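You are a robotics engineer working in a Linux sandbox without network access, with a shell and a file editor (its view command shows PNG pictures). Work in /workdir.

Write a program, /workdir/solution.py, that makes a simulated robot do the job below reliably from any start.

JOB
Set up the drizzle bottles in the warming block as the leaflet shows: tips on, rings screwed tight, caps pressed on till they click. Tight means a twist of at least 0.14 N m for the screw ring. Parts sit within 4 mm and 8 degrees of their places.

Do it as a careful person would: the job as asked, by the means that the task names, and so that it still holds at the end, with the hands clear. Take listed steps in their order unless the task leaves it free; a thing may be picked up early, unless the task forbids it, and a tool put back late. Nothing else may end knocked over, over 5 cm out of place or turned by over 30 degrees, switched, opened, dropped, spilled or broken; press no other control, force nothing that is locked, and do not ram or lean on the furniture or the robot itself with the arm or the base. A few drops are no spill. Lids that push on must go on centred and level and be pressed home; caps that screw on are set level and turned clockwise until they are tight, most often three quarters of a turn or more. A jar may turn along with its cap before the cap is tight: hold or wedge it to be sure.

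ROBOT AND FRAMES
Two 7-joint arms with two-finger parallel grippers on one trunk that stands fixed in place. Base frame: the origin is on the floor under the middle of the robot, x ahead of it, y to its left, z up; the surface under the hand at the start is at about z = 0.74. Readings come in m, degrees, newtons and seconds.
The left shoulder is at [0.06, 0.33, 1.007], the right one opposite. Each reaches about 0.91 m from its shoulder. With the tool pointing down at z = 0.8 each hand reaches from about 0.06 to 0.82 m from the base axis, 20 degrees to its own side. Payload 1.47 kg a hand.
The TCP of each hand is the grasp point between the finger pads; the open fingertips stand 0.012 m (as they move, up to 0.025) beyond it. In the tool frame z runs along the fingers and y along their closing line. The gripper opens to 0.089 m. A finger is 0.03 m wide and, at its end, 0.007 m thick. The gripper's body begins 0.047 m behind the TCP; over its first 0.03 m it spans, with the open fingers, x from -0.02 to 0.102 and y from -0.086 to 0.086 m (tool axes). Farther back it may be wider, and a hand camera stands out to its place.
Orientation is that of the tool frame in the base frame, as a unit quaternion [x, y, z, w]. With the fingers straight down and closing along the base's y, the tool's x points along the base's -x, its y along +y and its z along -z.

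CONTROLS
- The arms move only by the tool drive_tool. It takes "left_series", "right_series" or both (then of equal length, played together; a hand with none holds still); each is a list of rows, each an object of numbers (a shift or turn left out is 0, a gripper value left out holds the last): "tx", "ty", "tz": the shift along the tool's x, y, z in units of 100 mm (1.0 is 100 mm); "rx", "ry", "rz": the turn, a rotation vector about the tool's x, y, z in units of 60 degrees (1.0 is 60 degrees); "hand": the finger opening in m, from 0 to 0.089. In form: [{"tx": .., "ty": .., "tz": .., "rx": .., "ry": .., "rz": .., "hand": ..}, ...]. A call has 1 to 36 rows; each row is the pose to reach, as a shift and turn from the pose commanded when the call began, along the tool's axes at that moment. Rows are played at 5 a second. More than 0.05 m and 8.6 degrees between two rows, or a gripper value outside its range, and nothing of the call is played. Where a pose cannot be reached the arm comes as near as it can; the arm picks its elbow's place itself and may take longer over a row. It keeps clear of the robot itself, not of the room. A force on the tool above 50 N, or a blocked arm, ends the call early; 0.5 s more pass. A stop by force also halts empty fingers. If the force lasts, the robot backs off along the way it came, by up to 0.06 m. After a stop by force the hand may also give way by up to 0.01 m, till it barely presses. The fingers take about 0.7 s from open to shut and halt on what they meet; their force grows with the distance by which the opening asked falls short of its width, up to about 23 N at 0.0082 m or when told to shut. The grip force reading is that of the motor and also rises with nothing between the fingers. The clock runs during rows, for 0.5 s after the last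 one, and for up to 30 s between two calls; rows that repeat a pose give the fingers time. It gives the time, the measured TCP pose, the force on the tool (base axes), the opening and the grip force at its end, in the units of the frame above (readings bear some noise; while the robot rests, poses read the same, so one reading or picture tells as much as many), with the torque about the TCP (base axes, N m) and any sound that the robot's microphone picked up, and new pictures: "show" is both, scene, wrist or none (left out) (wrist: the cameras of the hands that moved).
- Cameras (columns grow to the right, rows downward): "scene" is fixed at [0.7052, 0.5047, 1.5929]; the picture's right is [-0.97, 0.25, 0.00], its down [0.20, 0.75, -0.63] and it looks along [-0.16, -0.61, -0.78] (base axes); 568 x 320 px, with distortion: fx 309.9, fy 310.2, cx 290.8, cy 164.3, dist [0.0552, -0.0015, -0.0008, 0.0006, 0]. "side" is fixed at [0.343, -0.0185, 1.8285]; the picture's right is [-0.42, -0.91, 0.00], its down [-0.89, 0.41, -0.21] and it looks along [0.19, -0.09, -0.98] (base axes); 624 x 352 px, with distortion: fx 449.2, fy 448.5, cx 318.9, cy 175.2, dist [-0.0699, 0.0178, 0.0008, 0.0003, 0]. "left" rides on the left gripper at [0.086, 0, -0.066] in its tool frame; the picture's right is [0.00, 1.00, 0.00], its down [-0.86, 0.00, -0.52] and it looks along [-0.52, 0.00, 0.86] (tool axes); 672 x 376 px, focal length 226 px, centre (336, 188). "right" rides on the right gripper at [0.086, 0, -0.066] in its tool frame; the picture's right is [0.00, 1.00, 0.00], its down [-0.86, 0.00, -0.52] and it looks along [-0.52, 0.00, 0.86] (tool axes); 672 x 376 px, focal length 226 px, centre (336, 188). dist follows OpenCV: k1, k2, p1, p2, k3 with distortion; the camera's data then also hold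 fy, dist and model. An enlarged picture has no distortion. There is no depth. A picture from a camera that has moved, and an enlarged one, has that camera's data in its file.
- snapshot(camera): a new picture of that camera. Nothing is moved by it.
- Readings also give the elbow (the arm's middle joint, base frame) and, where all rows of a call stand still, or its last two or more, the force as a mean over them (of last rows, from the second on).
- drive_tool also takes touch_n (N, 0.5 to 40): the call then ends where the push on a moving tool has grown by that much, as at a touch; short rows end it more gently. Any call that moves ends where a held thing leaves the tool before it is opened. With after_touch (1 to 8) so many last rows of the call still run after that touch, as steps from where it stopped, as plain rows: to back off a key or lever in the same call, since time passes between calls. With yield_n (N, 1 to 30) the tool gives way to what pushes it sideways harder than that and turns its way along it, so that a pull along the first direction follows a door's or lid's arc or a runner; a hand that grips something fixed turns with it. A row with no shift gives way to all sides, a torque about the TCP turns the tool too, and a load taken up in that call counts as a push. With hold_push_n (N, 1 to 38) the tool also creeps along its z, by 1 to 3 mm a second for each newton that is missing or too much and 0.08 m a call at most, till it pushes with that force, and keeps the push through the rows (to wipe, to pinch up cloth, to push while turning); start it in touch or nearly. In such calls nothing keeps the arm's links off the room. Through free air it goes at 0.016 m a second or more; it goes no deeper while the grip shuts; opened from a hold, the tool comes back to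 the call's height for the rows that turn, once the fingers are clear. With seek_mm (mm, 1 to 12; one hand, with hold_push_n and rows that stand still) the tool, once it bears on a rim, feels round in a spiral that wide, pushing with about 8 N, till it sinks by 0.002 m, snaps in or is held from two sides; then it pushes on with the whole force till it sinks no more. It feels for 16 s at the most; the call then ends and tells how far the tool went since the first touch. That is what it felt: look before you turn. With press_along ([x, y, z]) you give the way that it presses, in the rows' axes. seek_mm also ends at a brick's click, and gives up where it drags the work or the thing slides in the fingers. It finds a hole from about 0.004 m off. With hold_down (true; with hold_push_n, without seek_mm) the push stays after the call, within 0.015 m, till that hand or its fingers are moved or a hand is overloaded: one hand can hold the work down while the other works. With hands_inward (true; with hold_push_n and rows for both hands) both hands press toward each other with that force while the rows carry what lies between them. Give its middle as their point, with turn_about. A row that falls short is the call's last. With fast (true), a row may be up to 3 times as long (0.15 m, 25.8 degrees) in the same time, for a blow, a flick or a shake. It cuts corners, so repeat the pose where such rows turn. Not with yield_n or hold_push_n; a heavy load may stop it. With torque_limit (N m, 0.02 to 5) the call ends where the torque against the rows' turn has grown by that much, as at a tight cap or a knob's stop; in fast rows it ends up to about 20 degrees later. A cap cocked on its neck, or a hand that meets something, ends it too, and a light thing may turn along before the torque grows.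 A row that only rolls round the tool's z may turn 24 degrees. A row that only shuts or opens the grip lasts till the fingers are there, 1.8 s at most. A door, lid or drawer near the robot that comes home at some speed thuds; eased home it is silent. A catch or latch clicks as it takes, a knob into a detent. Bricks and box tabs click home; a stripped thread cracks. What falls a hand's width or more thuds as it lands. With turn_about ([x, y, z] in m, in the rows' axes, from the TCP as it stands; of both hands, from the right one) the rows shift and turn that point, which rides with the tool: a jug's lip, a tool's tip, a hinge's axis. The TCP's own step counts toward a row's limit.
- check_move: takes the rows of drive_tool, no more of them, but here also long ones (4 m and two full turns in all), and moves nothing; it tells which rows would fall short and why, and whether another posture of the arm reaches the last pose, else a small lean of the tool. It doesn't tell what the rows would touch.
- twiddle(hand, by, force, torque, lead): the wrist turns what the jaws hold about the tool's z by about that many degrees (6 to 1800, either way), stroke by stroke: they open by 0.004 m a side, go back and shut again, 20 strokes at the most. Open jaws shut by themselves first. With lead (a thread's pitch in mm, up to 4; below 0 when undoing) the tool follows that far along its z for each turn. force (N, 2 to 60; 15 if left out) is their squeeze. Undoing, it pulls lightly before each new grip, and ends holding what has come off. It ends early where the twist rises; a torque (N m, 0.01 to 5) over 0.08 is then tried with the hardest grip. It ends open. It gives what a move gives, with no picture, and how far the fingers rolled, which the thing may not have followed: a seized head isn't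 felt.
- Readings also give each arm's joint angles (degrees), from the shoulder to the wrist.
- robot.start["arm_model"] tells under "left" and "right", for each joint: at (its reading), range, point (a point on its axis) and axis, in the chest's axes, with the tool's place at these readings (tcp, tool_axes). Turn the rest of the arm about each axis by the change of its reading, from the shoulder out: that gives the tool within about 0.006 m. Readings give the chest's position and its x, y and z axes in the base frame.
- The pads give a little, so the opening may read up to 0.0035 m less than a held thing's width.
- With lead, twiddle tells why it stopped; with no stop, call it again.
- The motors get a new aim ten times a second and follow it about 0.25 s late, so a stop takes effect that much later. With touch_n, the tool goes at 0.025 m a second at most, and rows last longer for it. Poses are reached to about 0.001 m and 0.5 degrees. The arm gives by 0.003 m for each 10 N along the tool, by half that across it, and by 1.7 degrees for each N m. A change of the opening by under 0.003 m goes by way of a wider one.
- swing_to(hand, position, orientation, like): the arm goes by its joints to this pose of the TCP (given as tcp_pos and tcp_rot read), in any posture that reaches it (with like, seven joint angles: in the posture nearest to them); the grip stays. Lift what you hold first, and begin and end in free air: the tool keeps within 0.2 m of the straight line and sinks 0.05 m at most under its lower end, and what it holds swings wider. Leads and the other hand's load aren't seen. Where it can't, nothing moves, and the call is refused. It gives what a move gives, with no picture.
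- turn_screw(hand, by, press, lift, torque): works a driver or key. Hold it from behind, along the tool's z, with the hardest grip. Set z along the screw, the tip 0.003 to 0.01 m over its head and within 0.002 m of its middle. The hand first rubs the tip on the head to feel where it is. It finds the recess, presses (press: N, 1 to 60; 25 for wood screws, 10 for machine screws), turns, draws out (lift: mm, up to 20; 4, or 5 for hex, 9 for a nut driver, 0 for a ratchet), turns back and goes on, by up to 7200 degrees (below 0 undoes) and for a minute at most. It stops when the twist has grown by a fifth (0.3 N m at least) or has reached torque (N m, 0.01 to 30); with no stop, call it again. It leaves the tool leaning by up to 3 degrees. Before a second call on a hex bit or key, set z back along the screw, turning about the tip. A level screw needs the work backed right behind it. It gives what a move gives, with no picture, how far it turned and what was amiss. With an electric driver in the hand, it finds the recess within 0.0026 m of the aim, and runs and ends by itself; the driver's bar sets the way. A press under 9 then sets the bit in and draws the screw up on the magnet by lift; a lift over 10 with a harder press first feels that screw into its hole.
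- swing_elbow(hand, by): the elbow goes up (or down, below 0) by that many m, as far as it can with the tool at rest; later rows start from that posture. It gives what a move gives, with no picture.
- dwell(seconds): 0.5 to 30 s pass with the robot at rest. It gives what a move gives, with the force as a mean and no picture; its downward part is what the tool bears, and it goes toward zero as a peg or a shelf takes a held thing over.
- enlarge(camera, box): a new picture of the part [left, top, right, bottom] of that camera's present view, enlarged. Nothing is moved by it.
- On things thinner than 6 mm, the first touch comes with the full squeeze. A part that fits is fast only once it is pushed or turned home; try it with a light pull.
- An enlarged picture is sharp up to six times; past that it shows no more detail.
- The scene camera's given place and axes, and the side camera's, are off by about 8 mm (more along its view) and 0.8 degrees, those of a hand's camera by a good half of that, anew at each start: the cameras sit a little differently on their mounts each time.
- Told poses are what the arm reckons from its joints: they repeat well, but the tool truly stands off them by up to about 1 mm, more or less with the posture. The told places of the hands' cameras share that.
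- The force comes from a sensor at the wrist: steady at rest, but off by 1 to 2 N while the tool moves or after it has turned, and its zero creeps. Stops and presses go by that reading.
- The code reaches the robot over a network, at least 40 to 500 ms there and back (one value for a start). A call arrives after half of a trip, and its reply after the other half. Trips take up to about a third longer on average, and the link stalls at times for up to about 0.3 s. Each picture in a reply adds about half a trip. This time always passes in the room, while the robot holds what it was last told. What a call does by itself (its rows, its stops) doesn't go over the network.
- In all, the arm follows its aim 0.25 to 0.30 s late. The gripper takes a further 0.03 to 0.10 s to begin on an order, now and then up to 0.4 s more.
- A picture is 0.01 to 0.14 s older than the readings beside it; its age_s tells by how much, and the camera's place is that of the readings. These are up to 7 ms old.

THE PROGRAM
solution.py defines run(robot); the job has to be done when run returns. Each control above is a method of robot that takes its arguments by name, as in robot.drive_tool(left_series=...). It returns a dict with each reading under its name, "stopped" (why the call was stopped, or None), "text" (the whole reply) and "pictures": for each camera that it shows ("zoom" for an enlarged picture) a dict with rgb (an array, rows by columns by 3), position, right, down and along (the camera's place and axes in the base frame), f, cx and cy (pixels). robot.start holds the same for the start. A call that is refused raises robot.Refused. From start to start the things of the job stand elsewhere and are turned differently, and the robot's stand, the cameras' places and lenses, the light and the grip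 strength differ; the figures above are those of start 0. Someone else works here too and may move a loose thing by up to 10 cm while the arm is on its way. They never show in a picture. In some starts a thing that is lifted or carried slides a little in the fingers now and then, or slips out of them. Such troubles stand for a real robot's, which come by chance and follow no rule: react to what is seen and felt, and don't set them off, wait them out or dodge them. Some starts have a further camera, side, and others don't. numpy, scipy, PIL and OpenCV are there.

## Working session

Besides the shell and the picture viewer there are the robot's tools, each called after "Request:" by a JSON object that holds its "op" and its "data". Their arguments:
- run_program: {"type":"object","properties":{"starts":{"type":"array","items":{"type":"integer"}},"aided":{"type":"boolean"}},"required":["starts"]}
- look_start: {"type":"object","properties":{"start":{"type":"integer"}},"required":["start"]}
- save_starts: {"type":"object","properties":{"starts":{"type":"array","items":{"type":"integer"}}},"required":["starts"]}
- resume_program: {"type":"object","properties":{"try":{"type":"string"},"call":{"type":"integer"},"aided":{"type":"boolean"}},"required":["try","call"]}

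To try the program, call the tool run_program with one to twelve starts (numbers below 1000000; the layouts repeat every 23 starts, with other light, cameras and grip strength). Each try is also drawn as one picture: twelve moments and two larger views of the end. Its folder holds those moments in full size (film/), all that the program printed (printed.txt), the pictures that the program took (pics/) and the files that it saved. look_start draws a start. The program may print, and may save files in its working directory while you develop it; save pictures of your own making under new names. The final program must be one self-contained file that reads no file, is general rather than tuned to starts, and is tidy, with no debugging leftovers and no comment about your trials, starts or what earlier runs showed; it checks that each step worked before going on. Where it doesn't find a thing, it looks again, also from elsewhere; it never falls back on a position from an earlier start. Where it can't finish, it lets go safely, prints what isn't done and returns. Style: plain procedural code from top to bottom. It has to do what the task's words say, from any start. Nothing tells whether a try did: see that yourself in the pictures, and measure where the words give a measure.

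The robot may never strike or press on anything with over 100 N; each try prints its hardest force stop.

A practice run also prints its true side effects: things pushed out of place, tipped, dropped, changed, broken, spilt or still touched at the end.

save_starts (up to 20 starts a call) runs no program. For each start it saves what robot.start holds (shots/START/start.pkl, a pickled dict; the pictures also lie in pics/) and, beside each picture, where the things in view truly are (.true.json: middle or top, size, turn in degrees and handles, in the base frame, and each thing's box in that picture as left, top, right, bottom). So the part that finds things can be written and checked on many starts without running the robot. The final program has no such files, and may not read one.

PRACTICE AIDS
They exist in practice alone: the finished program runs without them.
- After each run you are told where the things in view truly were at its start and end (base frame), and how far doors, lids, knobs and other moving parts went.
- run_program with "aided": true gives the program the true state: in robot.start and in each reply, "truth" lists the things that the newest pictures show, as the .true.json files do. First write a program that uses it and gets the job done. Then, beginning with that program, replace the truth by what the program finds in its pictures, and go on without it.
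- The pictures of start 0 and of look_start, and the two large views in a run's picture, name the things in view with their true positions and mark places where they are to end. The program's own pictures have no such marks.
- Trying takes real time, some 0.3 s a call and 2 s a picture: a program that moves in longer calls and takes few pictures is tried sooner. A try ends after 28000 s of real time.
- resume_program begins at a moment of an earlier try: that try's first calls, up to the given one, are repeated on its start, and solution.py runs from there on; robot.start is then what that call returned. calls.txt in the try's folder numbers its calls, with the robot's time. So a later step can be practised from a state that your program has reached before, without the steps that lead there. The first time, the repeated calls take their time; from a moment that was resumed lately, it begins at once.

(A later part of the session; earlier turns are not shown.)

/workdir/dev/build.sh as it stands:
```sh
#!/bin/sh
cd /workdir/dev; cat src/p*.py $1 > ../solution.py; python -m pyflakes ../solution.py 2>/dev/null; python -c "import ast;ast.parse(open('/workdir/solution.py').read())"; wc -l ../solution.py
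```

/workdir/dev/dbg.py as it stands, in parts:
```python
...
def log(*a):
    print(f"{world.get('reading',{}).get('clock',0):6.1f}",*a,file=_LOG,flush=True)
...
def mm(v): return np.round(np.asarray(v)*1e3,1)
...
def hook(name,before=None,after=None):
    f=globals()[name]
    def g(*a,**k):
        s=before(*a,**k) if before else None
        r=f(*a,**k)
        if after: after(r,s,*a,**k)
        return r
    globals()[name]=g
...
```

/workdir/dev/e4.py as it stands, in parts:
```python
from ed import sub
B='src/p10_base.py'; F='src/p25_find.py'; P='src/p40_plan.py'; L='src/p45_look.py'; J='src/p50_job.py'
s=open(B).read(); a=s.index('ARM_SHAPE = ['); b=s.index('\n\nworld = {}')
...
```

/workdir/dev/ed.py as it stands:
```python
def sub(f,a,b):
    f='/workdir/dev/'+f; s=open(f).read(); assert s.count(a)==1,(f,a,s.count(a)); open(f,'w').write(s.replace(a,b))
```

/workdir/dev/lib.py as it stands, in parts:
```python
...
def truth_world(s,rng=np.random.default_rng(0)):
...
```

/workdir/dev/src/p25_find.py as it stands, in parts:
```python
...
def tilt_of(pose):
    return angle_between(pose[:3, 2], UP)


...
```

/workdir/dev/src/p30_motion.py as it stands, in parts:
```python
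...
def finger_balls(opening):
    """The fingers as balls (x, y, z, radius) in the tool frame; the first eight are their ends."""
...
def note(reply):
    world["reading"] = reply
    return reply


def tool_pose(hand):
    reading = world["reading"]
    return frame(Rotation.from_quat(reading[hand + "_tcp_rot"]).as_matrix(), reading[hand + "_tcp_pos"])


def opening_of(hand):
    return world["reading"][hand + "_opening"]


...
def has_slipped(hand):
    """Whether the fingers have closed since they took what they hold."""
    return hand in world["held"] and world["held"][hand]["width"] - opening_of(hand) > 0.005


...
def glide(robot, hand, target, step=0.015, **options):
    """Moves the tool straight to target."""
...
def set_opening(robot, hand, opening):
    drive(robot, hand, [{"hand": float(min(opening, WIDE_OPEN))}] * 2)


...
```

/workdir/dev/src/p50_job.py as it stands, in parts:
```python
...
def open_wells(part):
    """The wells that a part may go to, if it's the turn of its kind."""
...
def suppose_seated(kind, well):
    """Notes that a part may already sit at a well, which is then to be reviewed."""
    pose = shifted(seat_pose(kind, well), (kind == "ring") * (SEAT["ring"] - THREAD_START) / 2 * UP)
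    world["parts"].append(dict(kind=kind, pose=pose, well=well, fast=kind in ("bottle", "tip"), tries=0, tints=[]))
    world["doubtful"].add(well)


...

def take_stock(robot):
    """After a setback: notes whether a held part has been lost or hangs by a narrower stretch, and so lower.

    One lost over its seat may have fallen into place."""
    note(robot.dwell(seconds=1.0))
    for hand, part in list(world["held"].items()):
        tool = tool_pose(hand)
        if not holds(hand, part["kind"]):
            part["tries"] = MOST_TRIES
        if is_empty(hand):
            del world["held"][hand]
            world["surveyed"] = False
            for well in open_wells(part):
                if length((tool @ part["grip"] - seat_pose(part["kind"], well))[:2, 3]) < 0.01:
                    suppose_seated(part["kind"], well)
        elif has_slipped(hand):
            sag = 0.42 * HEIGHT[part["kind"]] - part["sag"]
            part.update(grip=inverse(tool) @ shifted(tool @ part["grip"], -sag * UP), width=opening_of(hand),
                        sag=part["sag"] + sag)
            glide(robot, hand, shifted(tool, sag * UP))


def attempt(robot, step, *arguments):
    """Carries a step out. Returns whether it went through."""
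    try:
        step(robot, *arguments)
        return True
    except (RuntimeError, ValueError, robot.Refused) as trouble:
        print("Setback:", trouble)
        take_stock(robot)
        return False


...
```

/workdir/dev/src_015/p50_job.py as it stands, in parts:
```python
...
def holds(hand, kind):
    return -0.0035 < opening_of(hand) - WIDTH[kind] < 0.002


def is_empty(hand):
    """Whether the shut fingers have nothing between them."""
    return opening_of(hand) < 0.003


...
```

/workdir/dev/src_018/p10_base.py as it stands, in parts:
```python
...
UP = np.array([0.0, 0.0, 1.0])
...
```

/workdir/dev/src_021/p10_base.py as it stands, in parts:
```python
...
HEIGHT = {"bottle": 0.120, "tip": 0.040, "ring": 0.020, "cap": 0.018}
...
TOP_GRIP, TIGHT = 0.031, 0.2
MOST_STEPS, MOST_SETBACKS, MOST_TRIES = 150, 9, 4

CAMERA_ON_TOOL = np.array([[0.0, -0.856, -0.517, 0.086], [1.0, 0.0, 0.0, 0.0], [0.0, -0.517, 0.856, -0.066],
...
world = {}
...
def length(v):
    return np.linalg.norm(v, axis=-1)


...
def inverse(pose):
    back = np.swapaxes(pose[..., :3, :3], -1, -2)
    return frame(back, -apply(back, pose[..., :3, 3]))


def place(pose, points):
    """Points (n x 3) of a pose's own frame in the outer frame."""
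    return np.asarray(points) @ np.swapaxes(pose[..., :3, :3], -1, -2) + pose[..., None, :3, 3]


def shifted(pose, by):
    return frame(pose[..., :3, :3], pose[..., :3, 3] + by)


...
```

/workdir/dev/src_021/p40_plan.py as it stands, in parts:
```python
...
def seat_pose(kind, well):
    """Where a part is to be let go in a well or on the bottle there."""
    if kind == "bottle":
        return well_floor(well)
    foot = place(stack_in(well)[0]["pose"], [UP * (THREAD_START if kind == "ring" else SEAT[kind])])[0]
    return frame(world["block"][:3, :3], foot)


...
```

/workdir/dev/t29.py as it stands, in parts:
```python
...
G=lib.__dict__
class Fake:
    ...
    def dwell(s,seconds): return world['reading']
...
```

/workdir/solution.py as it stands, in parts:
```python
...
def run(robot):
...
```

```bash
cd /workdir/dev; export OMP_NUM_THREADS=1 OPENBLAS_NUM_THREADS=1
cat > t47.py <<'E'
import glob,re
import numpy as np
D={}
for f in sorted(glob.glob('/workdir/runs/0[12]*/log.txt')):
    kind=None;w=None
    for l in open(f):
        m=re.search(r'TAKE (\w+)',l)
        if m: kind=m[1]; w=None
        m=re.search(r"held \[\('\w+', ([\d.]+)\)",l)
        if m: w=float(m[1])
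        m=re.search(r'feel short.* open ([\d.]+)',l)
        if m and w: D.setdefault(kind,[]).append(round((w-float(m[1]))*1e3,1))
        if 'inspect' in l or 'survey' in l: w=None
for k,v in D.items(): print(k,len(v),np.percentile(v,[0,1,50,99,100]),sorted(v)[-6:])
E
python t47.py
cp dbg.py dbg_neck.py; cat >> dbg_neck.py <<'E'
_steps_left=steps_left
def steps_left(): return [s for s in _steps_left() if s[0]=='bottle']
NECK=[0]
def to_neck(r,s,robot,part,plan):
    if part['kind']!='bottle' or tilt_of(part['pose'])>10 or NECK[0]>=2 or part.get('laid'): return
    NECK[0]+=1; hand=plan['hand']; up=tool_pose(hand)
    glide(robot,hand,shifted(up,-0.0495*UP)); set_opening(robot,hand,0.062)
    low=place(tool_pose(hand),finger_balls(0.026)[:8,:3])[:,2].min()-part['pose'][2,3]
    glide(robot,hand,shifted(tool_pose(hand),(0.099-low)*UP)); set_opening(robot,hand,0.0); glide(robot,hand,shifted(tool_pose(hand),0.02*UP))
    log('INJECT neck',mm(0.099-low),opening_of(hand))
hook('take_up',None,to_neck)
E
./build.sh dbg_neck.py
```

```text
bottle 238 [ 0.   0.   0.  18.7 26.4] [18.4, 18.5, 18.7, 18.7, 18.8, 26.4]
tip 135 [0.  0.  0.  0.4 0.6] [0.4, 0.4, 0.4, 0.4, 0.4, 0.6]
ring 126 [0.   0.   0.   0.85 1.1 ] [0.4, 0.4, 0.6, 0.7, 0.9, 1.1]
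cap 120 [0.  0.  0.  0.4 0.5] [0.4, 0.4, 0.4, 0.4, 0.4, 0.5]
2111 ../solution.py
```

```bash
cd /workdir/runs; grep -c "open 0.025" 0[12]*/log.txt | grep -v ":0"
```

```text
020_start107/log.txt:1
021_start201/log.txt:2
021_start202/log.txt:1
021_start204/log.txt:1
021_start205/log.txt:1
021_start206/log.txt:1
021_start207/log.txt:1
```

Request:
{"op": "run_program", "data": {"starts": [208,209,210], "aided": true}}

```text
start 208: the program ran to its end; ended at 381 s after 193 calls; force stops 0; side effects: none; picture: runs/022_start208/film.png
truly, at the start (base frame, m): drizzle bottle middle [0.495, 0.068, 0.8], turned -124.0 degrees; piping tip middle [0.623, -0.087, 0.772], turned -39.0 degrees; drizzle bottle middle [0.712, 0.49, 0.812], turned 29.0 degrees; piping tip middle [0.683, -0.076, 0.772], turned -72.0 degrees; drizzle bottle middle [0.715, 0.242, 0.812], turned -57.0 degrees; piping tip middle [0.729, -0.051, 0.772], turned -148.0 degrees; screw ring middle [0.743, 0.154, 0.762], turned 2.0 degrees; tip cap middle [0.514, -0.191, 0.749], turned 109.0 degrees; screw ring middle [0.731, 0.005, 0.762], turned -179.0 degrees; tip cap middle [0.66, -0.173, 0.761], turned -78.0 degrees; screw ring middle [0.567, -0.253, 0.757], turned 12.0 degrees; tip cap middle [0.779, -0.067, 0.761], turned -119.0 degrees; warming block middle [0.615, 0.13, 0.78], turned -90.0 degrees; drizzle set parts board middle [0.675, 0.13, 0.746], turned -90.0 degrees
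truly, at the end (base frame, m): drizzle bottle middle [0.614, 0.207, 0.826], turned 0.0 degrees; piping tip middle [0.623, -0.087, 0.772], turned -39.0 degrees; drizzle bottle middle [0.615, 0.131, 0.826], turned 90.0 degrees; piping tip middle [0.683, -0.076, 0.772], turned -72.0 degrees; drizzle bottle middle [0.615, 0.055, 0.826], turned 91.0 degrees; piping tip middle [0.729, -0.051, 0.772], turned -148.0 degrees; screw ring middle [0.743, 0.154, 0.762], turned 2.0 degrees; tip cap middle [0.514, -0.191, 0.749], turned 109.0 degrees; screw ring middle [0.731, 0.005, 0.762], turned -179.0 degrees; tip cap middle [0.66, -0.173, 0.761], turned -78.0 degrees; screw ring middle [0.567, -0.253, 0.757], turned 12.0 degrees; tip cap middle [0.779, -0.067, 0.761], turned -119.0 degrees
Setback: a bottle has slipped
Setback: a bottle has slipped
All three bottles are set up.

start 209: the program ran to its end; ended at 349 s after 194 calls; force stops 0; side effects: none; picture: runs/022_start209/film.png
truly, at the start (base frame, m): drizzle bottle middle [0.708, -0.026, 0.812], turned -7.0 degrees; piping tip middle [0.652, 0.235, 0.772], turned -49.0 degrees; drizzle bottle middle [0.614, 0.324, 0.812], turned 48.0 degrees; piping tip middle [0.434, -0.043, 0.748], turned 82.0 degrees; drizzle bottle middle [0.529, 0.388, 0.812], turned 50.0 degrees; piping tip middle [0.454, -0.247, 0.76], turned 6.0 degrees; screw ring middle [0.686, -0.275, 0.762], turned -57.0 degrees; tip cap middle [0.488, 0.16, 0.761], turned -94.0 degrees; screw ring middle [0.517, -0.148, 0.762], turned 60.0 degrees; tip cap middle [0.751, -0.253, 0.761], turned -129.0 degrees; screw ring middle [0.454, -0.181, 0.75], turned 83.0 degrees; tip cap middle [0.571, -0.228, 0.761], turned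 132.0 degrees; warming block middle [0.565, 0.08, 0.78], turned -90.0 degrees; drizzle set parts board middle [0.625, 0.08, 0.746], turned -90.0 degrees
truly, at the end (base frame, m): drizzle bottle middle [0.565, 0.157, 0.826], turned 89.0 degrees; piping tip middle [0.652, 0.235, 0.772], turned -49.0 degrees; drizzle bottle middle [0.565, 0.08, 0.826], turned 0.0 degrees; piping tip middle [0.434, -0.043, 0.748], turned 82.0 degrees; drizzle bottle middle [0.565, 0.003, 0.826], turned 90.0 degrees; piping tip middle [0.454, -0.247, 0.76], turned 6.0 degrees; screw ring middle [0.686, -0.275, 0.762], turned -57.0 degrees; tip cap middle [0.488, 0.16, 0.761], turned -94.0 degrees; screw ring middle [0.517, -0.148, 0.762], turned 60.0 degrees; tip cap middle [0.751, -0.253, 0.761], turned -129.0 degrees; screw ring middle [0.454, -0.181, 0.75], turned 83.0 degrees; tip cap middle [0.571, -0.228, 0.761], turned 132.0 degrees
Setback: a bottle has slipped
Setback: a bottle has slipped
All three bottles are set up.

start 210: the program ran to its end; ended at 502 s after 250 calls; force stops 0; side effects: none; picture: runs/022_start210/film.png
truly, at the start (base frame, m): drizzle bottle middle [0.764, -0.025, 0.812], turned 135.0 degrees; piping tip middle [0.474, -0.151, 0.76], turned 163.0 degrees; drizzle bottle middle [0.636, 0.402, 0.812], turned 171.0 degrees; piping tip middle [0.547, -0.065, 0.772], turned -76.0 degrees; drizzle bottle middle [0.745, 0.33, 0.812], turned 84.0 degrees; piping tip middle [0.779, -0.231, 0.772], turned 115.0 degrees; screw ring middle [0.504, 0.136, 0.75], turned -162.0 degrees; tip cap middle [0.71, -0.235, 0.761], turned 26.0 degrees; screw ring middle [0.688, -0.315, 0.75], turned 5.0 degrees; tip cap middle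 [0.684, 0.069, 0.761], turned 172.0 degrees; screw ring middle [0.61, -0.232, 0.762], turned 111.0 degrees; tip cap middle [0.632, -0.158, 0.761], turned -18.0 degrees; warming block middle [0.615, 0.08, 0.78], turned -90.0 degrees; drizzle set parts board middle [0.675, 0.08, 0.746], turned -90.0 degrees
truly, at the end (base frame, m): drizzle bottle middle [0.614, 0.156, 0.826], turned 90.0 degrees; piping tip middle [0.474, -0.151, 0.76], turned 163.0 degrees; drizzle bottle middle [0.615, 0.08, 0.826], turned 0.0 degrees; piping tip middle [0.547, -0.065, 0.772], turned -76.0 degrees; drizzle bottle middle [0.615, 0.004, 0.826], turned 0.0 degrees; piping tip middle [0.779, -0.231, 0.772], turned 115.0 degrees; screw ring middle [0.504, 0.136, 0.75], turned -162.0 degrees; tip cap middle [0.71, -0.235, 0.761], turned 26.0 degrees; screw ring middle [0.688, -0.315, 0.75], turned 5.0 degrees; tip cap middle [0.44, -0.002, 0.749], turned 109.0 degrees; screw ring middle [0.61, -0.232, 0.762], turned 111.0 degrees; tip cap middle [0.632, -0.158, 0.761], turned -18.0 degrees
Setback: a bottle has slipped
Setback: a bottle has slipped
Setback: a bottle has slipped
All three bottles are set up.
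```

```bash
cd /workdir; cp dev/solution_018.py solution.py; md5sum solution.py; for s in 208 209 210; do echo == $s; grep -v "^ *[0-9.]*     \(bottle\|ring\|cap\|tip\)" runs/022_start$s/log.txt | cut -c1-200; done
```

```text
b015d0a898cabe8f3c756ec5519423f7  solution.py
== 208
  90.8 survey ['pink', 'white', 'dark'] block [615.3 131.8 809. ] cpu78
  90.8 TAKE bottle white [711. 491. 812.] t0 left w1 c0.4 pick0 b0
 130.8    close #18 0.64 moved[0.1 1.1 0.7] white err[-0.4  2.   1.1] tilt 0/0
 133.4    plan left w1 c-1.1 pick0 b0
 143.0    held [('left', 0.044)]
 150.3 INJECT neck 41.1 0.0257
 150.3 SEAT bottle left 1 c0.1
 151.6 SETBACK a bottle has slipped
 155.0 LAY bottle None
 164.5    feel short 46.7 F[-0.1, -0.1, -1.5] open 0.0257 touch
 167.7 TAKE bottle dark [494.  68. 799.] t0 left w2 c0.2 pick0 b0
 178.6    close #20 0.58 moved[0.8 1.4 1.5] dark err[-0.1  1.9  0.4] tilt 0/0
 181.2    plan left w2 c-1.3 pick0 b0
 190.2    held [('left', 0.044)]
 197.3 INJECT neck 40.3 0.0257
 197.3 SEAT bottle left 2 c0.1
 198.8 SETBACK a bottle has slipped
 202.1 LAY bottle None
 208.5    feel short 48.0 F[-0.4, -0.1, 0.2] open 0.0257 touch
 211.6 TAKE bottle pink [715. 244. 813.] t0 left w0 c0.2 pick0 b0
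 224.4    close #22 0.58 moved[-0.2 -0.  -0.3] pink err[-0.2  2.1  1. ] tilt 0/0
 227.0    plan left w0 c-1.3 pick0 b0
 236.2    held [('left', 0.044)]
 236.2 SEAT bottle left 0 c0.1
 248.2    seat #24 True moved[-0.1 -0.6 -0.4] 0.79 [615.2 131.2 808.6]
 248.2    grip #26 0.59 moved[ 0.4 -0.6 -0.9] turned0.3 prior err[-0.9  0.7  0.9] tilt 0/0 fit err[-0.5  0.1  0.1] tilt 0/0
 260.0    feel short 5.8 F[-0.1, -0.8, -0.3] open 0.044 touch
 266.7    inspect #27 0.37 0.4 moved[-0.4  0.5] err[0.1 0.  0.9] tilt 1/0
 266.7 TAKE bottle white [380. -81. 800.] t0 left w1 c0.2 pick0 b0
 279.8    close #29 0.52 moved[-0.6  0.3  0.6] white err[1.2 1.6 0.6] tilt 0/0
 282.5    plan left w1 c-1.3 pick0 b0
 291.1    held [('left', 0.044)]
 291.1 SEAT bottle left 1 c0.1
 302.8    seat #31 True moved[-0.  -0.1  0. ] 0.82 [615.2 131.2 808.6]
 302.8    grip #33 0.59 moved[ 0.  -0.8 -0.2] turned0.4 prior err[-0.6  0.2  0.3] tilt 0/0 fit err[-0.6 -0.6  0. ] tilt 0/0
 314.5    feel short 6.3 F[-0.1, -0.4, 0.3] open 0.044 touch
 321.2    inspect #34 0.46 0.3 moved[0.3 0.3] err[0.7 0.  0.9] tilt 1/0
 321.2 TAKE bottle dark [440. 340. 800.] t0 left w2 c0.6 pick0 b0
 334.5    close #36 0.66 moved[ 0.7 -1.1 -0.1] dark err[ 0.3  0.8 -0.1] tilt 0/0
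 337.1    plan left w2 c-0.9 pick0 b0
 346.0    held [('left', 0.044)]
 346.0 SEAT bottle left 2 c0.1
 356.1    seat #38 True moved[ 0.1  0.4 -0.3] 0.72 [615.3 131.5 808.3]
 356.1    grip #40 0.64 moved[ 0.7 -0.8  0.3] turned0.2 prior err[-0.7  0.9  0.2] tilt 0/0 fit err[-0.   0.1  0.5] tilt 0/0
 366.1    feel short 22.1 F[1.2, -1.5, -2.8] open 0.044 touch
 369.5    feel short 7.0 F[0.2, -2.5, -0.1] open 0.044 touch
 376.2    inspect #41 0.49 0.6 moved[-1.   0.6] err[0.2 0.6 0.9] tilt 1/0
 381.1 END [] cpu107 MB 348
== 209
  77.9 survey ['pink', 'white', 'dark'] block [565.6  79.3 809.4] cpu82
  77.9 TAKE bottle white [615. 323. 813.] t0 left w1 c0.2 pick0 b0
 116.4    close #18 0.63 moved[-0.1  0.5  0.1] white err[ 0.7 -0.4  0.8] tilt 0/0
 118.6    plan left w1 c-1.3 pick0 b0
 127.2    held [('left', 0.044)]
 133.9 INJECT neck 40.9 0.0255
 133.9 SEAT bottle left 1 c0.1
 135.1 SETBACK a bottle has slipped
 138.3 LAY bottle None
 147.5    feel short 47.5 F[-0.1, 0.0, -1.8] open 0.0255 touch
 150.3 TAKE bottle pink [530. 387. 812.] t0 left w0 c0.4 pick0 b0
 158.5    close #20 0.59 moved[-0.5  0.4  0.5] pink err[ 0.6 -0.8  0.5] tilt 0/0
 160.9    plan left w0 c-1.0 pick0 b0
 169.9    held [('left', 0.044)]
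 176.8 INJECT neck 40.9 0.0255
 176.8 SEAT bottle left 0 c0.1
 178.0 SETBACK a bottle has slipped
 181.1 LAY bottle None
 186.7    feel short 47.4 F[0.1, -0.1, -1.4] open 0.0255 touch
 189.8 TAKE bottle dark [708. -26. 812.] t0 right w2 c1.3 pick20 b20
 205.0    close #22 0.66 moved[-0.3  0.4 -1. ] dark err[-0.5 -0.1 -0.9] tilt 0/0
 207.5    plan right w2 c-0.2 pick20 b20
 216.1    held [('right', 0.044)]
 216.1 SEAT bottle right 2 c0.2
 225.0    seat #24 True moved[-1.2  0.9 -2.6] 0.86 [564.4  80.1 806.7]
 225.0    grip #26 0.59 moved[-0.   1.  -0.6] turned0.4 prior err[-0.4 -1.  -0.8] tilt 0/0 fit err[-0.4 -0.1 -1.4] tilt 1/0
 236.4    feel short 5.9 F[0.0, -0.3, -0.1] open 0.044 touch
 242.6    inspect #27 0.67 -0.5 moved[-0.3  0.7] err[-0.9 -0.4 -1.7] tilt 0/0
 242.6 TAKE bottle white [380.  80. 800.] t0 right w1 c-1.2 pick0 b0
 249.5    close #29 0.50 moved[-0.1 -0.4 -1.5] white err[-0.7  0.  -1.5] tilt 0/0
 252.0    plan right w1 c-1.2 pick0 b0
 260.9    held [('right', 0.044)]
 260.9 SEAT bottle right 1 c0.2
 269.6    seat #31 True moved[ 0.1 -0.  -0.4] 0.83 [564.6  80.1 806.4]
 269.6    grip #33 0.51 moved[ 0.2  1.2 -0.1] turned0.3 prior err[-0.4 -0.6 -1.4] tilt 0/0 fit err[-0.2  0.7 -1.5] tilt 0/0
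 280.9    feel short 5.9 F[-0.2, 0.0, 0.0] open 0.044 touch
 287.4    inspect #34 0.38 0.1 moved[-0.5 -0.3] err[-0.8  0.5 -1.5] tilt 1/0
 287.4 TAKE bottle pink [560. 360. 812.] t0 left w0 c0.2 pick0 b0
 301.9    close #36 0.62 moved[0.4 2.3 0.5] pink err[ 1.2 -0.2  0.5] tilt 0/0
 304.3    plan left w0 c-1.3 pick0 b0
 313.0    held [('left', 0.044)]
 313.0 SEAT bottle left 0 c0.1
 322.9    seat #38 True moved[ 1.1 -1.3  2.4] 0.87 [565.6  78.9 808.8]
 322.9    grip #40 0.38 moved[0.6 1.1 0.1] turned0.1 prior err[-0.5 -1.1  0.1] tilt 0/0 fit err[0.1 0.  0.2] tilt 0/0
 333.4    feel short 21.4 F[-0.4, 1.2, -1.7] open 0.044 touch
 336.3    feel short 5.7 F[-1.0, 3.5, 0.9] open 0.044 touch
 343.5    inspect #41 0.46 0.2 moved[-0.2 -0.3] err[0.3 0.2 1. ] tilt 1/0
 348.6 END [] cpu100 MB 342
== 210
  87.8 survey ['pink', 'white', 'dark'] block [615.   80.9 808.2] cpu74
  87.8 TAKE cap  [684.  70. 759.] t0 left wNone c1.9 pick0 b0
 128.8    close #18 0.75 moved[-1.4  0.2  1.1]  err[-1.1  0.8 -0.6] tilt 0/0
 132.0    plan left wNone c0.2 pick0 b0
 140.9    held [('left', 0.0136)]
 140.9 LAY cap 0
 149.9    feel short 4.3 F[0.0, 0.1, 0.2] open 0.0136 touch
 152.9 TAKE bottle dark [765. -25. 810.] t0 right w2 c2.2 pick30 b30
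 169.7    close #20 0.53 moved[-0.6 -0.1  1. ] dark err[-0.  -0.4 -1.2] tilt 0/0
 172.3    plan right w2 c0.7 pick30 b30
 181.5    held [('right', 0.044)]
 189.1 INJECT neck 46.9 0.0256
 189.1 SEAT bottle right 2 c0.5
 190.8 SETBACK a bottle has slipped
 192.5    STOPPED drive_tool stopped in row 4 (right hand): the held thing left the tool; the commanded pose is now the measured one
 194.2 LAY bottle None
 196.7 SETBACK a bottle has slipped
 247.9 survey ['pink', 'white', 'dark'] block [615.   80.9 808.2] cpu134
 247.9 TAKE bottle dark [582. 156. 831.] t74 right w2 c3.0 pick44 b30
 295.4    close #32 0.61 moved[ 0.1 -0.3  0.9] dark err[-0.5  0.7 -1.3] tilt 73/73
 299.0    plan right w2 c1.3 pick43 b30
 307.9    held [('right', 0.044)]
 307.9 SEAT bottle right 2 c0.5
 317.9    seat #34 True moved[-0.9 -0.7 -1.2] 0.66 [614.1  80.3 807. ]
 317.9    grip #36 0.68 moved[-0.  -2.3 -1.8] turned0.3 prior err[-0.8  2.3  0.5] tilt 0/0 fit err[-0.9  0.  -1.3] tilt 0/0
 330.2    feel short 5.4 F[0.3, -0.1, 0.0] open 0.044 touch
 336.8    inspect #37 0.66 -0.1 moved[-0.1 -0. ] err[-0.5  0.3 -1.1] tilt 0/0
 336.8 TAKE bottle white [636. 402. 812.] t0 left w1 c0.1 pick0 b0
 353.9    close #39 0.56 moved[-0.1  1.3 -0.3] white err[-0.2  1.7 -0.2] tilt 0/0
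 356.5    plan left w1 c-1.4 pick0 b0
 365.6    held [('left', 0.044)]
 372.8 INJECT neck 40.8 0.0256
 372.8 SEAT bottle left 1 c0.1
 374.7 SETBACK a bottle has slipped
 378.2 LAY bottle None
 388.4    feel short 46.2 F[-0.1, 0.2, -1.6] open 0.0256 touch
 391.6 TAKE bottle pink [744. 331. 812.] t0 left w0 c0.6 pick10 b10
 403.1    close #41 0.66 moved[-0.4  0.  -0.6] pink err[-0.9  0.8 -0.1] tilt 0/0
 405.8    plan left w0 c-0.9 pick10 b10
 414.7    held [('left', 0.044)]
 414.7 SEAT bottle left 0 c0.1
 423.6    seat #43 True moved[0.4 1.1 0.7] 0.89 [614.5  81.3 807.7]
 423.6    grip #45 0.57 moved[ 0.8  1.2 -0.8] turned0.4 prior err[-1.1  1.3 -0.3] tilt 0/0 fit err[-0.3  2.4 -1.1] tilt 1/0
 435.7    feel short 5.7 F[-0.2, 0.3, -0.6] open 0.044 touch
 442.5    inspect #46 0.46 -0.4 moved[ 0.  -0.1] err[-0.3  1.3 -0.6] tilt 0/0
 442.5 TAKE bottle white [380. 100. 800.] t0 right w1 c0.9 pick10 b10
 458.5    close #48 0.52 moved[ 0.1 -0.  -1.7] white err[-0.9 -0.8 -1.7] tilt 0/0
 461.4    plan right w1 c-0.6 pick10 b10
 470.4    held [('right', 0.044)]
 470.4 SEAT bottle right 1 c0.3
 478.4    seat #50 True moved[-0.3 -1.4 -1.7] 0.67 [614.2  79.9 806.1]
 478.4    grip #52 0.57 moved[0.3 0.1 0.6] turned0.3 prior err[-1.1 -0.4 -2.1] tilt 0/0 fit err[-0.8 -0.3 -1.6] tilt 0/0
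 490.4    feel short 6.9 F[-0.3, -0.1, -0.2] open 0.044 touch
 497.1    inspect #53 0.52 0.0 moved[ 0.6 -0.2] err[-0.2 -0.6 -1.9] tilt 0/0
 501.5 END [] cpu229 MB 349
```

```bash
cd /workdir/dev; export OMP_NUM_THREADS=1 OPENBLAS_NUM_THREADS=1
python - <<'E'
import re
f='src/p50_job.py'; s=open(f).read()
a=s.index('def take_stock(robot):'); b=s.index('def attempt(')
new='''def allow_for_sag(robot, hand):
    """Lifts a part that has slid till the fingers caught a narrower stretch of it, and notes that it hangs lower."""
    part, tool = world["held"][hand], tool_pose(hand)
    sag = MOST_SAG * HEIGHT[part["kind"]] - part["sag"]
    part.update(grip=inverse(tool) @ shifted(tool @ part["grip"], -sag * UP), sag=part["sag"] + sag,
                width=opening_of(hand))
    glide(robot, hand, shifted(tool, sag * UP))


def take_stock(robot):
    """After a setback: notes whether a held part has been lost. One lost over its seat may have fallen into place."""
    note(robot.dwell(seconds=1.0))
    for hand, part in list(world["held"].items()):
        foot = (tool_pose(hand) @ part["grip"])[:2, 3]
        if has_slipped(hand) and not is_empty(hand):
            allow_for_sag(robot, hand)
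        if not holds(hand, part["kind"]):
            part["tries"] = MOST_TRIES
        if is_empty(hand):
            del world["held"][hand]
            world["surveyed"] = False
            for well in open_wells(part):
                if length(foot - seat_pose(part["kind"], well)[:2, 3]) < 0.01:
                    suppose_seated(part["kind"], well)


'''
open(f,'w').write(s[:a]+new+s[b:])
from ed import sub
sub('src/p10_base.py','''MOST_STEPS, MOST_SETBACKS, MOST_TRIES = 150, 9, 4
''','''# The share of its height by which a part can slide down between the fingers and still be held.
MOST_SAG = 0.42
MOST_STEPS, MOST_SETBACKS, MOST_TRIES = 150, 9, 4
''')
E
cat src/p20_edges.py src/p22_block.py; awk 'length>120{print FILENAME": "FNR}' src/*.py
```

```text
# ---------------------------------------------------------------------------------------------
# Pictures and the edges in them
# ---------------------------------------------------------------------------------------------
def told_camera(picture):
    axes = Rotation.from_matrix(np.array([picture["right"], picture["down"], picture["along"]]).T).as_matrix()
    return frame(axes, picture["position"])


def make_view(picture, hand, tool, opening):
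    """A hand camera's picture with its colour gradients, scaled by brightness and grain."""
    colour = cv2.GaussianBlur(picture["rgb"].astype(np.float32), (0, 0), 0.9)
    level = cv2.GaussianBlur(colour.mean(2), (0, 0), 4.0)[..., None] + 25.0
    gx = cv2.Sobel(colour, cv2.CV_32F, 1, 0) / (8 * level)
    gy = cv2.Sobel(colour, cv2.CV_32F, 0, 1) / (8 * level)
    tensor = np.dstack([dot(gx, gx), dot(gx, gy), dot(gy, gy)])
    grain = np.median(tensor[..., 0] + tensor[..., 2])
    return dict(hand=hand, told=told_camera(picture), tool=tool, opening=opening, colour=colour.astype(np.uint8),
                f=picture["f"], middle=np.array([picture["cx"], picture["cy"]]) - 0.5,
                tensor=tensor / (8.0 * grain + 3e-4), blinds=[])


def camera_of(view):
    return view["told"] @ world["mount"][view["hand"]]


def pixels(view, seen):
    """Pixel places of points given in the camera's frame."""
    return seen[..., :2] / np.maximum(seen[..., 2:], 1e-3) * view["f"] + view["middle"]


def project(view, points):
    return pixels(view, place(inverse(camera_of(view)), points))


def in_picture(view, uv, border=3):
    rows, columns = view["colour"].shape[:2]
    return (uv.min(-1) > border) & (uv[..., 0] < columns - 1 - border) & (uv[..., 1] < rows - 1 - border)


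def sample(image, uv):
    """Image values at a two-dimensional array of pixel places."""
    return cv2.remap(image, uv.astype(np.float32), None, cv2.INTER_LINEAR).astype(np.float32)


def edge_strength(tensor, normal):
    """How strong an edge across normal is; edges that run another way count for nothing."""
    nx, ny = normal[..., 0], normal[..., 1]
    across = tensor[..., 0] * nx * nx + 2 * tensor[..., 1] * nx * ny + tensor[..., 2] * ny * ny
    return np.maximum(0, 4 * across - 3 * (tensor[..., 0] + tensor[..., 2]))


def finger_boxes(tool, opening):
    """The fingers and their links as boxes (pose, half sizes)."""
    end, pad = fingertip(opening), opening / 2
    return [(tool @ frame(at=[0, side * (pad + out), end - back]), half) for side in (-1, 1)
            for out, back, half in ((0.004, 0.022, [0.0165, 0.0036, 0.0235]), (0.009, 0.033, [0.012, 0.006, 0.023]),
                                    (0.02, 0.062, [0.017, 0.023, 0.022]))]


def hidden(points, eye, boxes):
    """Which points have a box between them and the eye."""
    if not boxes:
        return np.zeros(len(points), bool)
    into = inverse(np.array([pose for pose, _ in boxes]))
    half = np.array([half for _, half in boxes])[:, None]
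    start = place(into, points)
    way = place(into, [eye]) - start
    way = np.where(np.abs(way) < 1e-9, 1e-9, way)
    near, far = (-np.sign(way) * half - start) / way, (np.sign(way) * half - start) / way
    return (np.maximum(near.max(-1), 0) < np.minimum(far.min(-1), 1)).any(0)


def hidden_in(view, points, boxes):
    """Which points the fingers, what they hold or the boxes hide in a view."""
    return hidden(points, camera_of(view)[:3, 3], finger_boxes(view["tool"], view["opening"]) + view["blinds"] + boxes)


def segments(starts, ends, spacing):
    """Points along straight edges, with their directions."""
    counts = np.ceil(length(ends - starts) / spacing).astype(int)
    index = np.repeat(np.arange(len(counts)), counts)
    share = (np.arange(counts.sum()) - np.repeat(np.cumsum(counts) - counts, counts) + 0.5) / counts[index]
    return starts[index] + share[:, None] * (ends - starts)[index], unit(ends - starts)[index]


def rectangle(middle, half):
    corners = np.array([[1, 1, 0], [-1, 1, 0], [-1, -1, 0], [1, -1, 0]]) * [half[0], half[1], 0] + middle
    return corners, np.roll(corners, -1, 0)


def block_outline(eye, spacing):
    """The edges of the block's top face; each has that face on its left."""
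    loops = [rectangle([0, 0, 0], BLOCK_SIZE / 2)]
    loops += [rectangle([0, k * WELL_PITCH, 0], [WELL_MOUTH / 2] * 2)[::-1] for k in (-1, 0, 1)]
    return segments(np.vstack([a for a, _ in loops]), np.vstack([b for _, b in loops]), 0.003)


def body_outline(eye, spacing):
    """The silhouette of a bottle's rounded square body."""
    half, middle = BODY_CORE, UP * BODY_HEIGHT / 2
    starts, ends = [], []
    for (a, b, c), sb, sc in itertools.product(((0, 1, 2), (1, 2, 0), (2, 0, 1)), (-1, 1), (-1, 1)):
        along, nb, nc = np.eye(3)[a], sb * np.eye(3)[b], sc * np.eye(3)[c]
        at = middle + nb * half[b] + nc * half[c]
        if ((eye - at) @ nb) * ((eye - at) @ nc) < 0:
            at = at + BODY_ROUNDING * unit(nb * abs((eye - at) @ nc) + nc * abs((eye - at) @ nb))
            starts.append(at - along * half[a])
            ends.append(at + along * half[a])
    return segments(np.array(starts), np.array(ends), spacing)


def part_edges(kind, eye, spacing):
    """Points and directions of a part's silhouette and creases as seen from eye, all in the part's frame."""
    profile = np.array(PROFILE[kind])
    radius, height = profile[:, 0], profile[:, 1]
    closed = np.vstack([[0, height[0]], profile, [0, height[-1]]])
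    normals = unit(np.diff(closed, axis=0)[:, ::-1] * [1, -1])
    circles = np.vstack([profile, np.reshape(CREASES[kind], (-1, 2))])
    counts = np.ceil(2 * np.pi * circles[:, 0] / spacing).astype(int) + 2
    index = np.repeat(np.arange(len(circles)), counts)
    angle = np.concatenate([np.arange(n) * 2 * np.pi / n for n in counts])
    out = np.c_[np.cos(angle), np.sin(angle), np.zeros(len(angle))]
    points, tangents = out * circles[index, :1] + UP * circles[index, 1:], np.cross(UP, out)
    sight = np.c_[dot(eye - points, out), (eye - points)[:, 2]]
    corner = np.minimum(index, len(profile) - 1)
    keep = (index >= len(profile)) | (dot(sight, normals[corner]) * dot(sight, normals[corner + 1]) < 0)
    pieces = [(points[keep], tangents[keep])]
    side = normals[1:-1]
    with np.errstate(divide="ignore", invalid="ignore"):
        graze = np.arccos((radius[:-1] - side[:, 1] / side[:, 0] * (eye[2] - height[:-1])) / np.hypot(*eye[:2]))
    walls = np.tile(np.flatnonzero(np.isfinite(graze)), 2)
    angle = np.arctan2(eye[1], eye[0]) + graze[walls] * np.repeat([1, -1], len(walls) // 2)
    out = np.c_[np.cos(angle), np.sin(angle), np.zeros(len(angle))]
    pieces.append(segments(*(out * radius[k, None] + UP * height[k, None] for k in (walls, walls + 1)), spacing))
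    if kind == "bottle":
        pieces.append(body_outline(eye, 2 * spacing))
    return np.vstack([p for p, _ in pieces]), np.vstack([t for _, t in pieces])


def within_part(kind, points):
    radius, height = np.array(PROFILE[kind]).T
    solid = np.interp(points[..., 2], height + np.arange(len(height)) * 1e-6, radius, left=0, right=0)
    within = length(points[..., :2]) < solid - 0.0002
    if kind == "bottle":
        within |= (np.abs(points - UP * BODY_HEIGHT / 2) < [0.0203, 0.0203, BODY_HEIGHT / 2 - 0.001]).all(-1)
    return within


def outline_of(layers, above=-1.0):
    """The function that gives the visible edges of parts stacked on one axis; layers is {kind: height of its foot}."""
    def outline(eye, spacing):
        edges = [(part_edges(kind, eye - UP * z, spacing), z) for kind, z in layers.items()]
        points, tangents = np.vstack([p + UP * z for (p, _), z in edges]), np.vstack([t for (_, t), _ in edges])
        depths = np.geomspace(0.0004, 1.2 * max(HEIGHT[kind] for kind in layers), 22)
        probes = points[:, None] + unit(eye - points)[:, None] * depths[:, None]
        covered = np.any([within_part(kind, probes - UP * z).any(1) for kind, z in layers.items()], 0)
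        keep = ~covered & (points[:, 2] > above)
        return points[keep], tangents[keep]
    return outline


def visible_edges(view, outline, to_camera, boxes, sparse=1.0):
    """The outline's points that the view shows, their pixel places and the normals there."""
    eye = inverse(to_camera)[:3, 3]
    points, tangents = outline(eye, sparse * max(0.0012, 2.5 * length(eye) / view["f"]))
    uv = pixels(view, place(to_camera, points))
    run = unit(pixels(view, place(to_camera, points + 1e-4 * tangents)) - uv)
    keep = in_picture(view, uv) & ~hidden_in(view, place(camera_of(view) @ to_camera, points), boxes)
    return points[keep], uv[keep], (run[:, ::-1] * [1, -1])[keep], keep.mean()


def edge_peaks(view, uv, normal, reach):
    """Offsets and weights (0 to 1) of the edges found along each normal."""
    steps = np.arange(-reach - 1, reach + 2.0)
    strength = edge_strength(sample(view["tensor"], uv[:, None] + steps[:, None] * normal[:, None]), normal[:, None])
    low, mid, high = np.sqrt(strength[:, :-2]), np.sqrt(strength[:, 1:-1]), np.sqrt(strength[:, 2:])
    peak = (mid > low) & (mid >= high)
    offset = steps[1:-1] + np.where(peak, 0.5 * (high - low) / np.maximum(2 * mid - low - high, 1e-6), 0)
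    return offset, peak * mid ** 2 / (1 + mid ** 2)


def even_share(found, normal):
    """The share of an outline that lies on edges, counting the direction with the least support most."""
    angle = np.arctan2(normal[:, 1], normal[:, 0])
    weight = np.cos(angle - np.arange(6)[:, None] * np.pi / 6) ** 8
    return (2 * np.min((weight @ found + found.mean()) / (weight.sum(1) + 1)) + found.mean()) / 3


def fit_edges(views, outline, to_camera, spread, widths, boxes=()):
    """Finds the parameters with which to_camera(parameters, view) lays the outline on the views' edges.

    spread is how far each parameter may be off; widths (m at the model) narrow the search step by step.
    Returns the parameters and the share of the outline that lies on edges."""
    spread = np.asarray(spread, float)
    x, share = np.zeros(len(spread)), 0.0
    for width in widths:
        poses, terms = np.vstack([x, x + np.diag(spread) * 0.01]), []
        for view in views:
            moved = to_camera(poses, view)
            points, uv, normal, shown = visible_edges(view, outline, moved[0], list(boxes))
            if len(points) >= 8:
                sigma = max(0.8, width * view["f"] / length(moved[0, :3, 3]))
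                slopes = dot(pixels(view, place(moved[1:], points)) - uv, normal).T * 100
                terms.append((slopes, sigma, normal, shown) + edge_peaks(view, uv, normal, int(2.5 * sigma) + 1))
        step = np.zeros(len(spread))
        for _ in range(5):
            stiffness, pull, support, in_sight = np.eye(len(spread)), -x / spread, 0.0, 0.0
            for slopes, sigma, normal, shown, offset, weight in terms:
                near = weight * np.exp(-0.5 * ((offset - (slopes @ step)[:, None]) / sigma) ** 2)
                trust = near.sum(1) / (near.sum(1) + 0.25) / sigma ** 2 * min(1.0, 16 / len(near))
                stiffness += slopes.T @ (slopes * trust[:, None])
                pull += slopes.T @ (trust * (near * offset).sum(1) / (near.sum(1) + 1e-9))
                support, in_sight = support + shown * even_share(near.max(1), normal), in_sight + shown
            step = np.linalg.solve(stiffness, pull)
        x, share = x + step * spread, support / max(in_sight, 0.4 + 0.3 * len(terms))
    return x, share


def nudge(x):
    """Poses from shifts (m) and turns (degrees), six numbers each."""
    return frame(Rotation.from_rotvec(x[..., 3:6], degrees=True).as_matrix(), x[..., :3])


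# ---------------------------------------------------------------------------------------------
# The block, its labels, and the hand cameras' true places on their mounts
# ---------------------------------------------------------------------------------------------
def block_at(block, x):
    """The block's pose after shifts along x, y, z and a turn about z."""
    return block @ nudge(x @ np.eye(6)[[0, 1, 2, 5]])


def fit_block(views, block, spread, boxes=()):
    """The block's pose fitted to the views, or None if it isn't near the given one."""
    x, share = fit_edges(views, block_outline, lambda x, view: inverse(camera_of(view)) @ block_at(block, x),
                         spread, [0.004, 0.003, 0.002, 0.001, 0.0005], boxes)
    return block_at(block, x) if share > 0.35 else None


def spot_block(view, boxes=()):
    """The pose of the block's top from the edges of its face and wells, or None."""
    top, cell, found = TABLE_Z + BOARD_SIZE[2] + BLOCK_SIZE[2], 0.002, []
    grid = np.stack(np.meshgrid(np.arange(-0.4, 0.4, cell), np.arange(-0.4, 0.4, cell), [0.0], indexing="ij"), -1)
    points, tangents = block_outline(None, None)
    middle = np.ceil(BLOCK_SIZE[:2] / 2 / cell).astype(int)
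    stencils = np.zeros((2, *(2 * middle + 1)), np.float32)
    stencils[(slice(None), *(np.round(points[:, :2] / cell).astype(int) + middle).T)] = np.cross(UP, tangents).T[:2]
    for yaw in range(-45, 46, 3):
        plane = frame(turn(UP, yaw), [0.6, 0.03, top])
        uv = project(view, place(plane, grid.reshape(-1, 3))).reshape(len(grid), -1, 2)
        shade = cv2.GaussianBlur(np.log(sample(view["colour"], uv).mean(2) + 10), (0, 0), 1.0)
        slopes = np.tanh(np.array(np.gradient(shade)) / 0.06) * in_picture(view, uv, 8)
        worth = sum(cv2.filter2D(slope, -1, stencil) for slope, stencil in zip(slopes, stencils)) / len(points)
        found.append((worth.max(), plane @ frame(at=grid[np.unravel_index(worth.argmax(), worth.shape)][0])))
    worth, pose = max(found, key=lambda entry: entry[0])
    if worth < 0.45:
        return None
    x, _ = fit_edges([view], block_outline, lambda x, view: inverse(camera_of(view)) @ block_at(pose, x),
                     [0.01, 0.01, 0.01, 4.0], [0.004, 0.003, 0.002, 0.001], boxes)
    return shifted(block_at(pose, x), -x[2] * UP)


def calibrate(hand, views, block):
    """Fits the camera's place on its mount and the block's pose to views of the block. Returns that pose or None."""
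    x, share = fit_edges(views, block_outline,
                         lambda x, view: inverse(view["told"] @ nudge(x[..., :6])) @ block_at(block, x[..., 6:]),
                         [0.005, 0.005, 0.008, 0.6, 0.6, 0.6, 0.01, 0.01, 0.001, 2.0],
                         [0.01, 0.008, 0.006, 0.004, 0.002, 0.001, 0.0005, 0.0005])
    if share < 0.5:
        return None
    world["mount"][hand] = nudge(x[:6])
    return block_at(block, x[6:])


def colours_at(views, points, normals, boxes):
    """The colours of surface points wherever a view faces them."""
    colours = []
    for view in views:
        uv = project(view, points)
        facing = dot(unit(camera_of(view)[:3, 3] - points), normals) > 0.2
        colours += list(sample(view["colour"], uv[None])[0][facing & in_picture(view, uv)
                                                            & ~hidden_in(view, points, boxes)] + 1.0)
    return np.reshape(colours, (-1, 3))


def pinkness(colour):
    return np.log(np.sqrt(colour[..., 0] * colour[..., 2]) / colour[..., 1])


def read_labels(views, boxes):
    """The colour that the label under each well names, from right to left, or None if they don't show."""
    patch = np.array([[-BLOCK_SIZE[0] / 2 - 0.001, y, z] for y in (-0.012, 0, 0.012) for z in (-0.017, -0.022)])
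    seen = [colours_at(views, place(world["block"], patch + [0, k * WELL_PITCH, 0]), -world["block"][:3, 0], boxes)
            for k in (-1, 0, 1)]
    if min(len(colours) for colours in seen) < 3:
        return None
    colours = np.array([np.median(colours, 0) for colours in seen])
    dark = colours.sum(1).argmin()
    pink = np.argmax(np.where(np.arange(3) == dark, -np.inf, pinkness(colours)))
    return ["dark" if k == dark else "pink" if k == pink else "white" for k in range(3)]
```

```bash
cd /workdir/dev; export OMP_NUM_THREADS=1 OPENBLAS_NUM_THREADS=1
timeout 300 python t29.py 5 3 2>&1 | tail -4
cat > t48.py <<'E'
exec(open('t29.py').read().split("for s in map")[0])
rng=np.random.default_rng(1); truth_world(3,rng); P=world['parts']; blk=world['block']; R=Fake(); R.start=world['reading']
tints=list(rng.permutation(np.array([[.3,.3,.3],[1,1,1],[1,.6,.8]])))
for p in P: p.update(tries=0,floor=0.74,tints=[tints.pop()] if p['kind']=='bottle' else [])
G['begin'](R); world['block']=blk; G['begin']=lambda r:None
n=[0]; tu2=G['take_up']
def tu3(robot,part,plan):
    tu2(robot,part,plan)
    if part['kind']=='bottle' and n[0]<1:
        n[0]+=1; world['reading']=dict(world['reading'],**{plan['hand']+'_opening':0.0256}); print('to neck')
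G['take_up']=tu3
run(R); print(*seq)
E
timeout 300 python t48.py 5 2>&1 | tail; ./build.sh; cp ../solution.py solution_023.py; cp -r src src_023; md5sum ../solution.py; grep -n -i "trial\|start [0-9]\|debug\|earlier\|open(\|pickle" ../solution.py
```

```text
== 3
All three bottles are set up.
    c~ b b b t t t r r r c c c
   wall 0.061 [ 0  0 48 11  4] 36 s
    if not swing(robot, hand, leg, target if k == len(legs) - 1 else forward(hand, leg)[0]):
           ~~~~~^^^^^^^^^^^^^^^^^^^^^^^^^^^^^^^^^^^^^^^^^^^^^^^^^^^^^^^^^^^^^^^^^^^^^^^^^^^
  File "/workdir/dev/src/p30_motion.py", line 187, in swing
    reply = note(robot.swing_to(hand=hand, position=pose[:3, 3].tolist(), like=joints.tolist(),
                 ~~~~~~~~~~~~~~^^^^^^^^^^^^^^^^^^^^^^^^^^^^^^^^^^^^^^^^^^^^^^^^^^^^^^^^^^^^^^^^
                                orientation=Rotation.from_matrix(pose[:3, :3]).as_quat().tolist()))
                                ^^^^^^^^^^^^^^^^^^^^^^^^^^^^^^^^^^^^^^^^^^^^^^^^^^^^^^^^^^^^^^^^^^
  File "<string>", line 16, in swing_to
  File "<string>", line 10, in put
NameError: name 'board' is not defined. Did you mean: 'load'?
2019 ../solution.py
ce5ee2bb9e83ce7341fa4395aac1d030  ../solution.py
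```

```bash
cd /workdir/dev; export OMP_NUM_THREADS=1 OPENBLAS_NUM_THREADS=1
sed -i "s/blk=world\['block'\]; R=Fake()/blk,board=world['block'],world['board']; R=Fake()/" t48.py; timeout 300 python t48.py 5 2>&1 | tail; md5sum ../solution.py
```

```text
to neck
Setback: a bottle has slipped
All three bottles are set up.
c~ b b b b t t t r r r c c c
ce5ee2bb9e83ce7341fa4395aac1d030  ../solution.py
```

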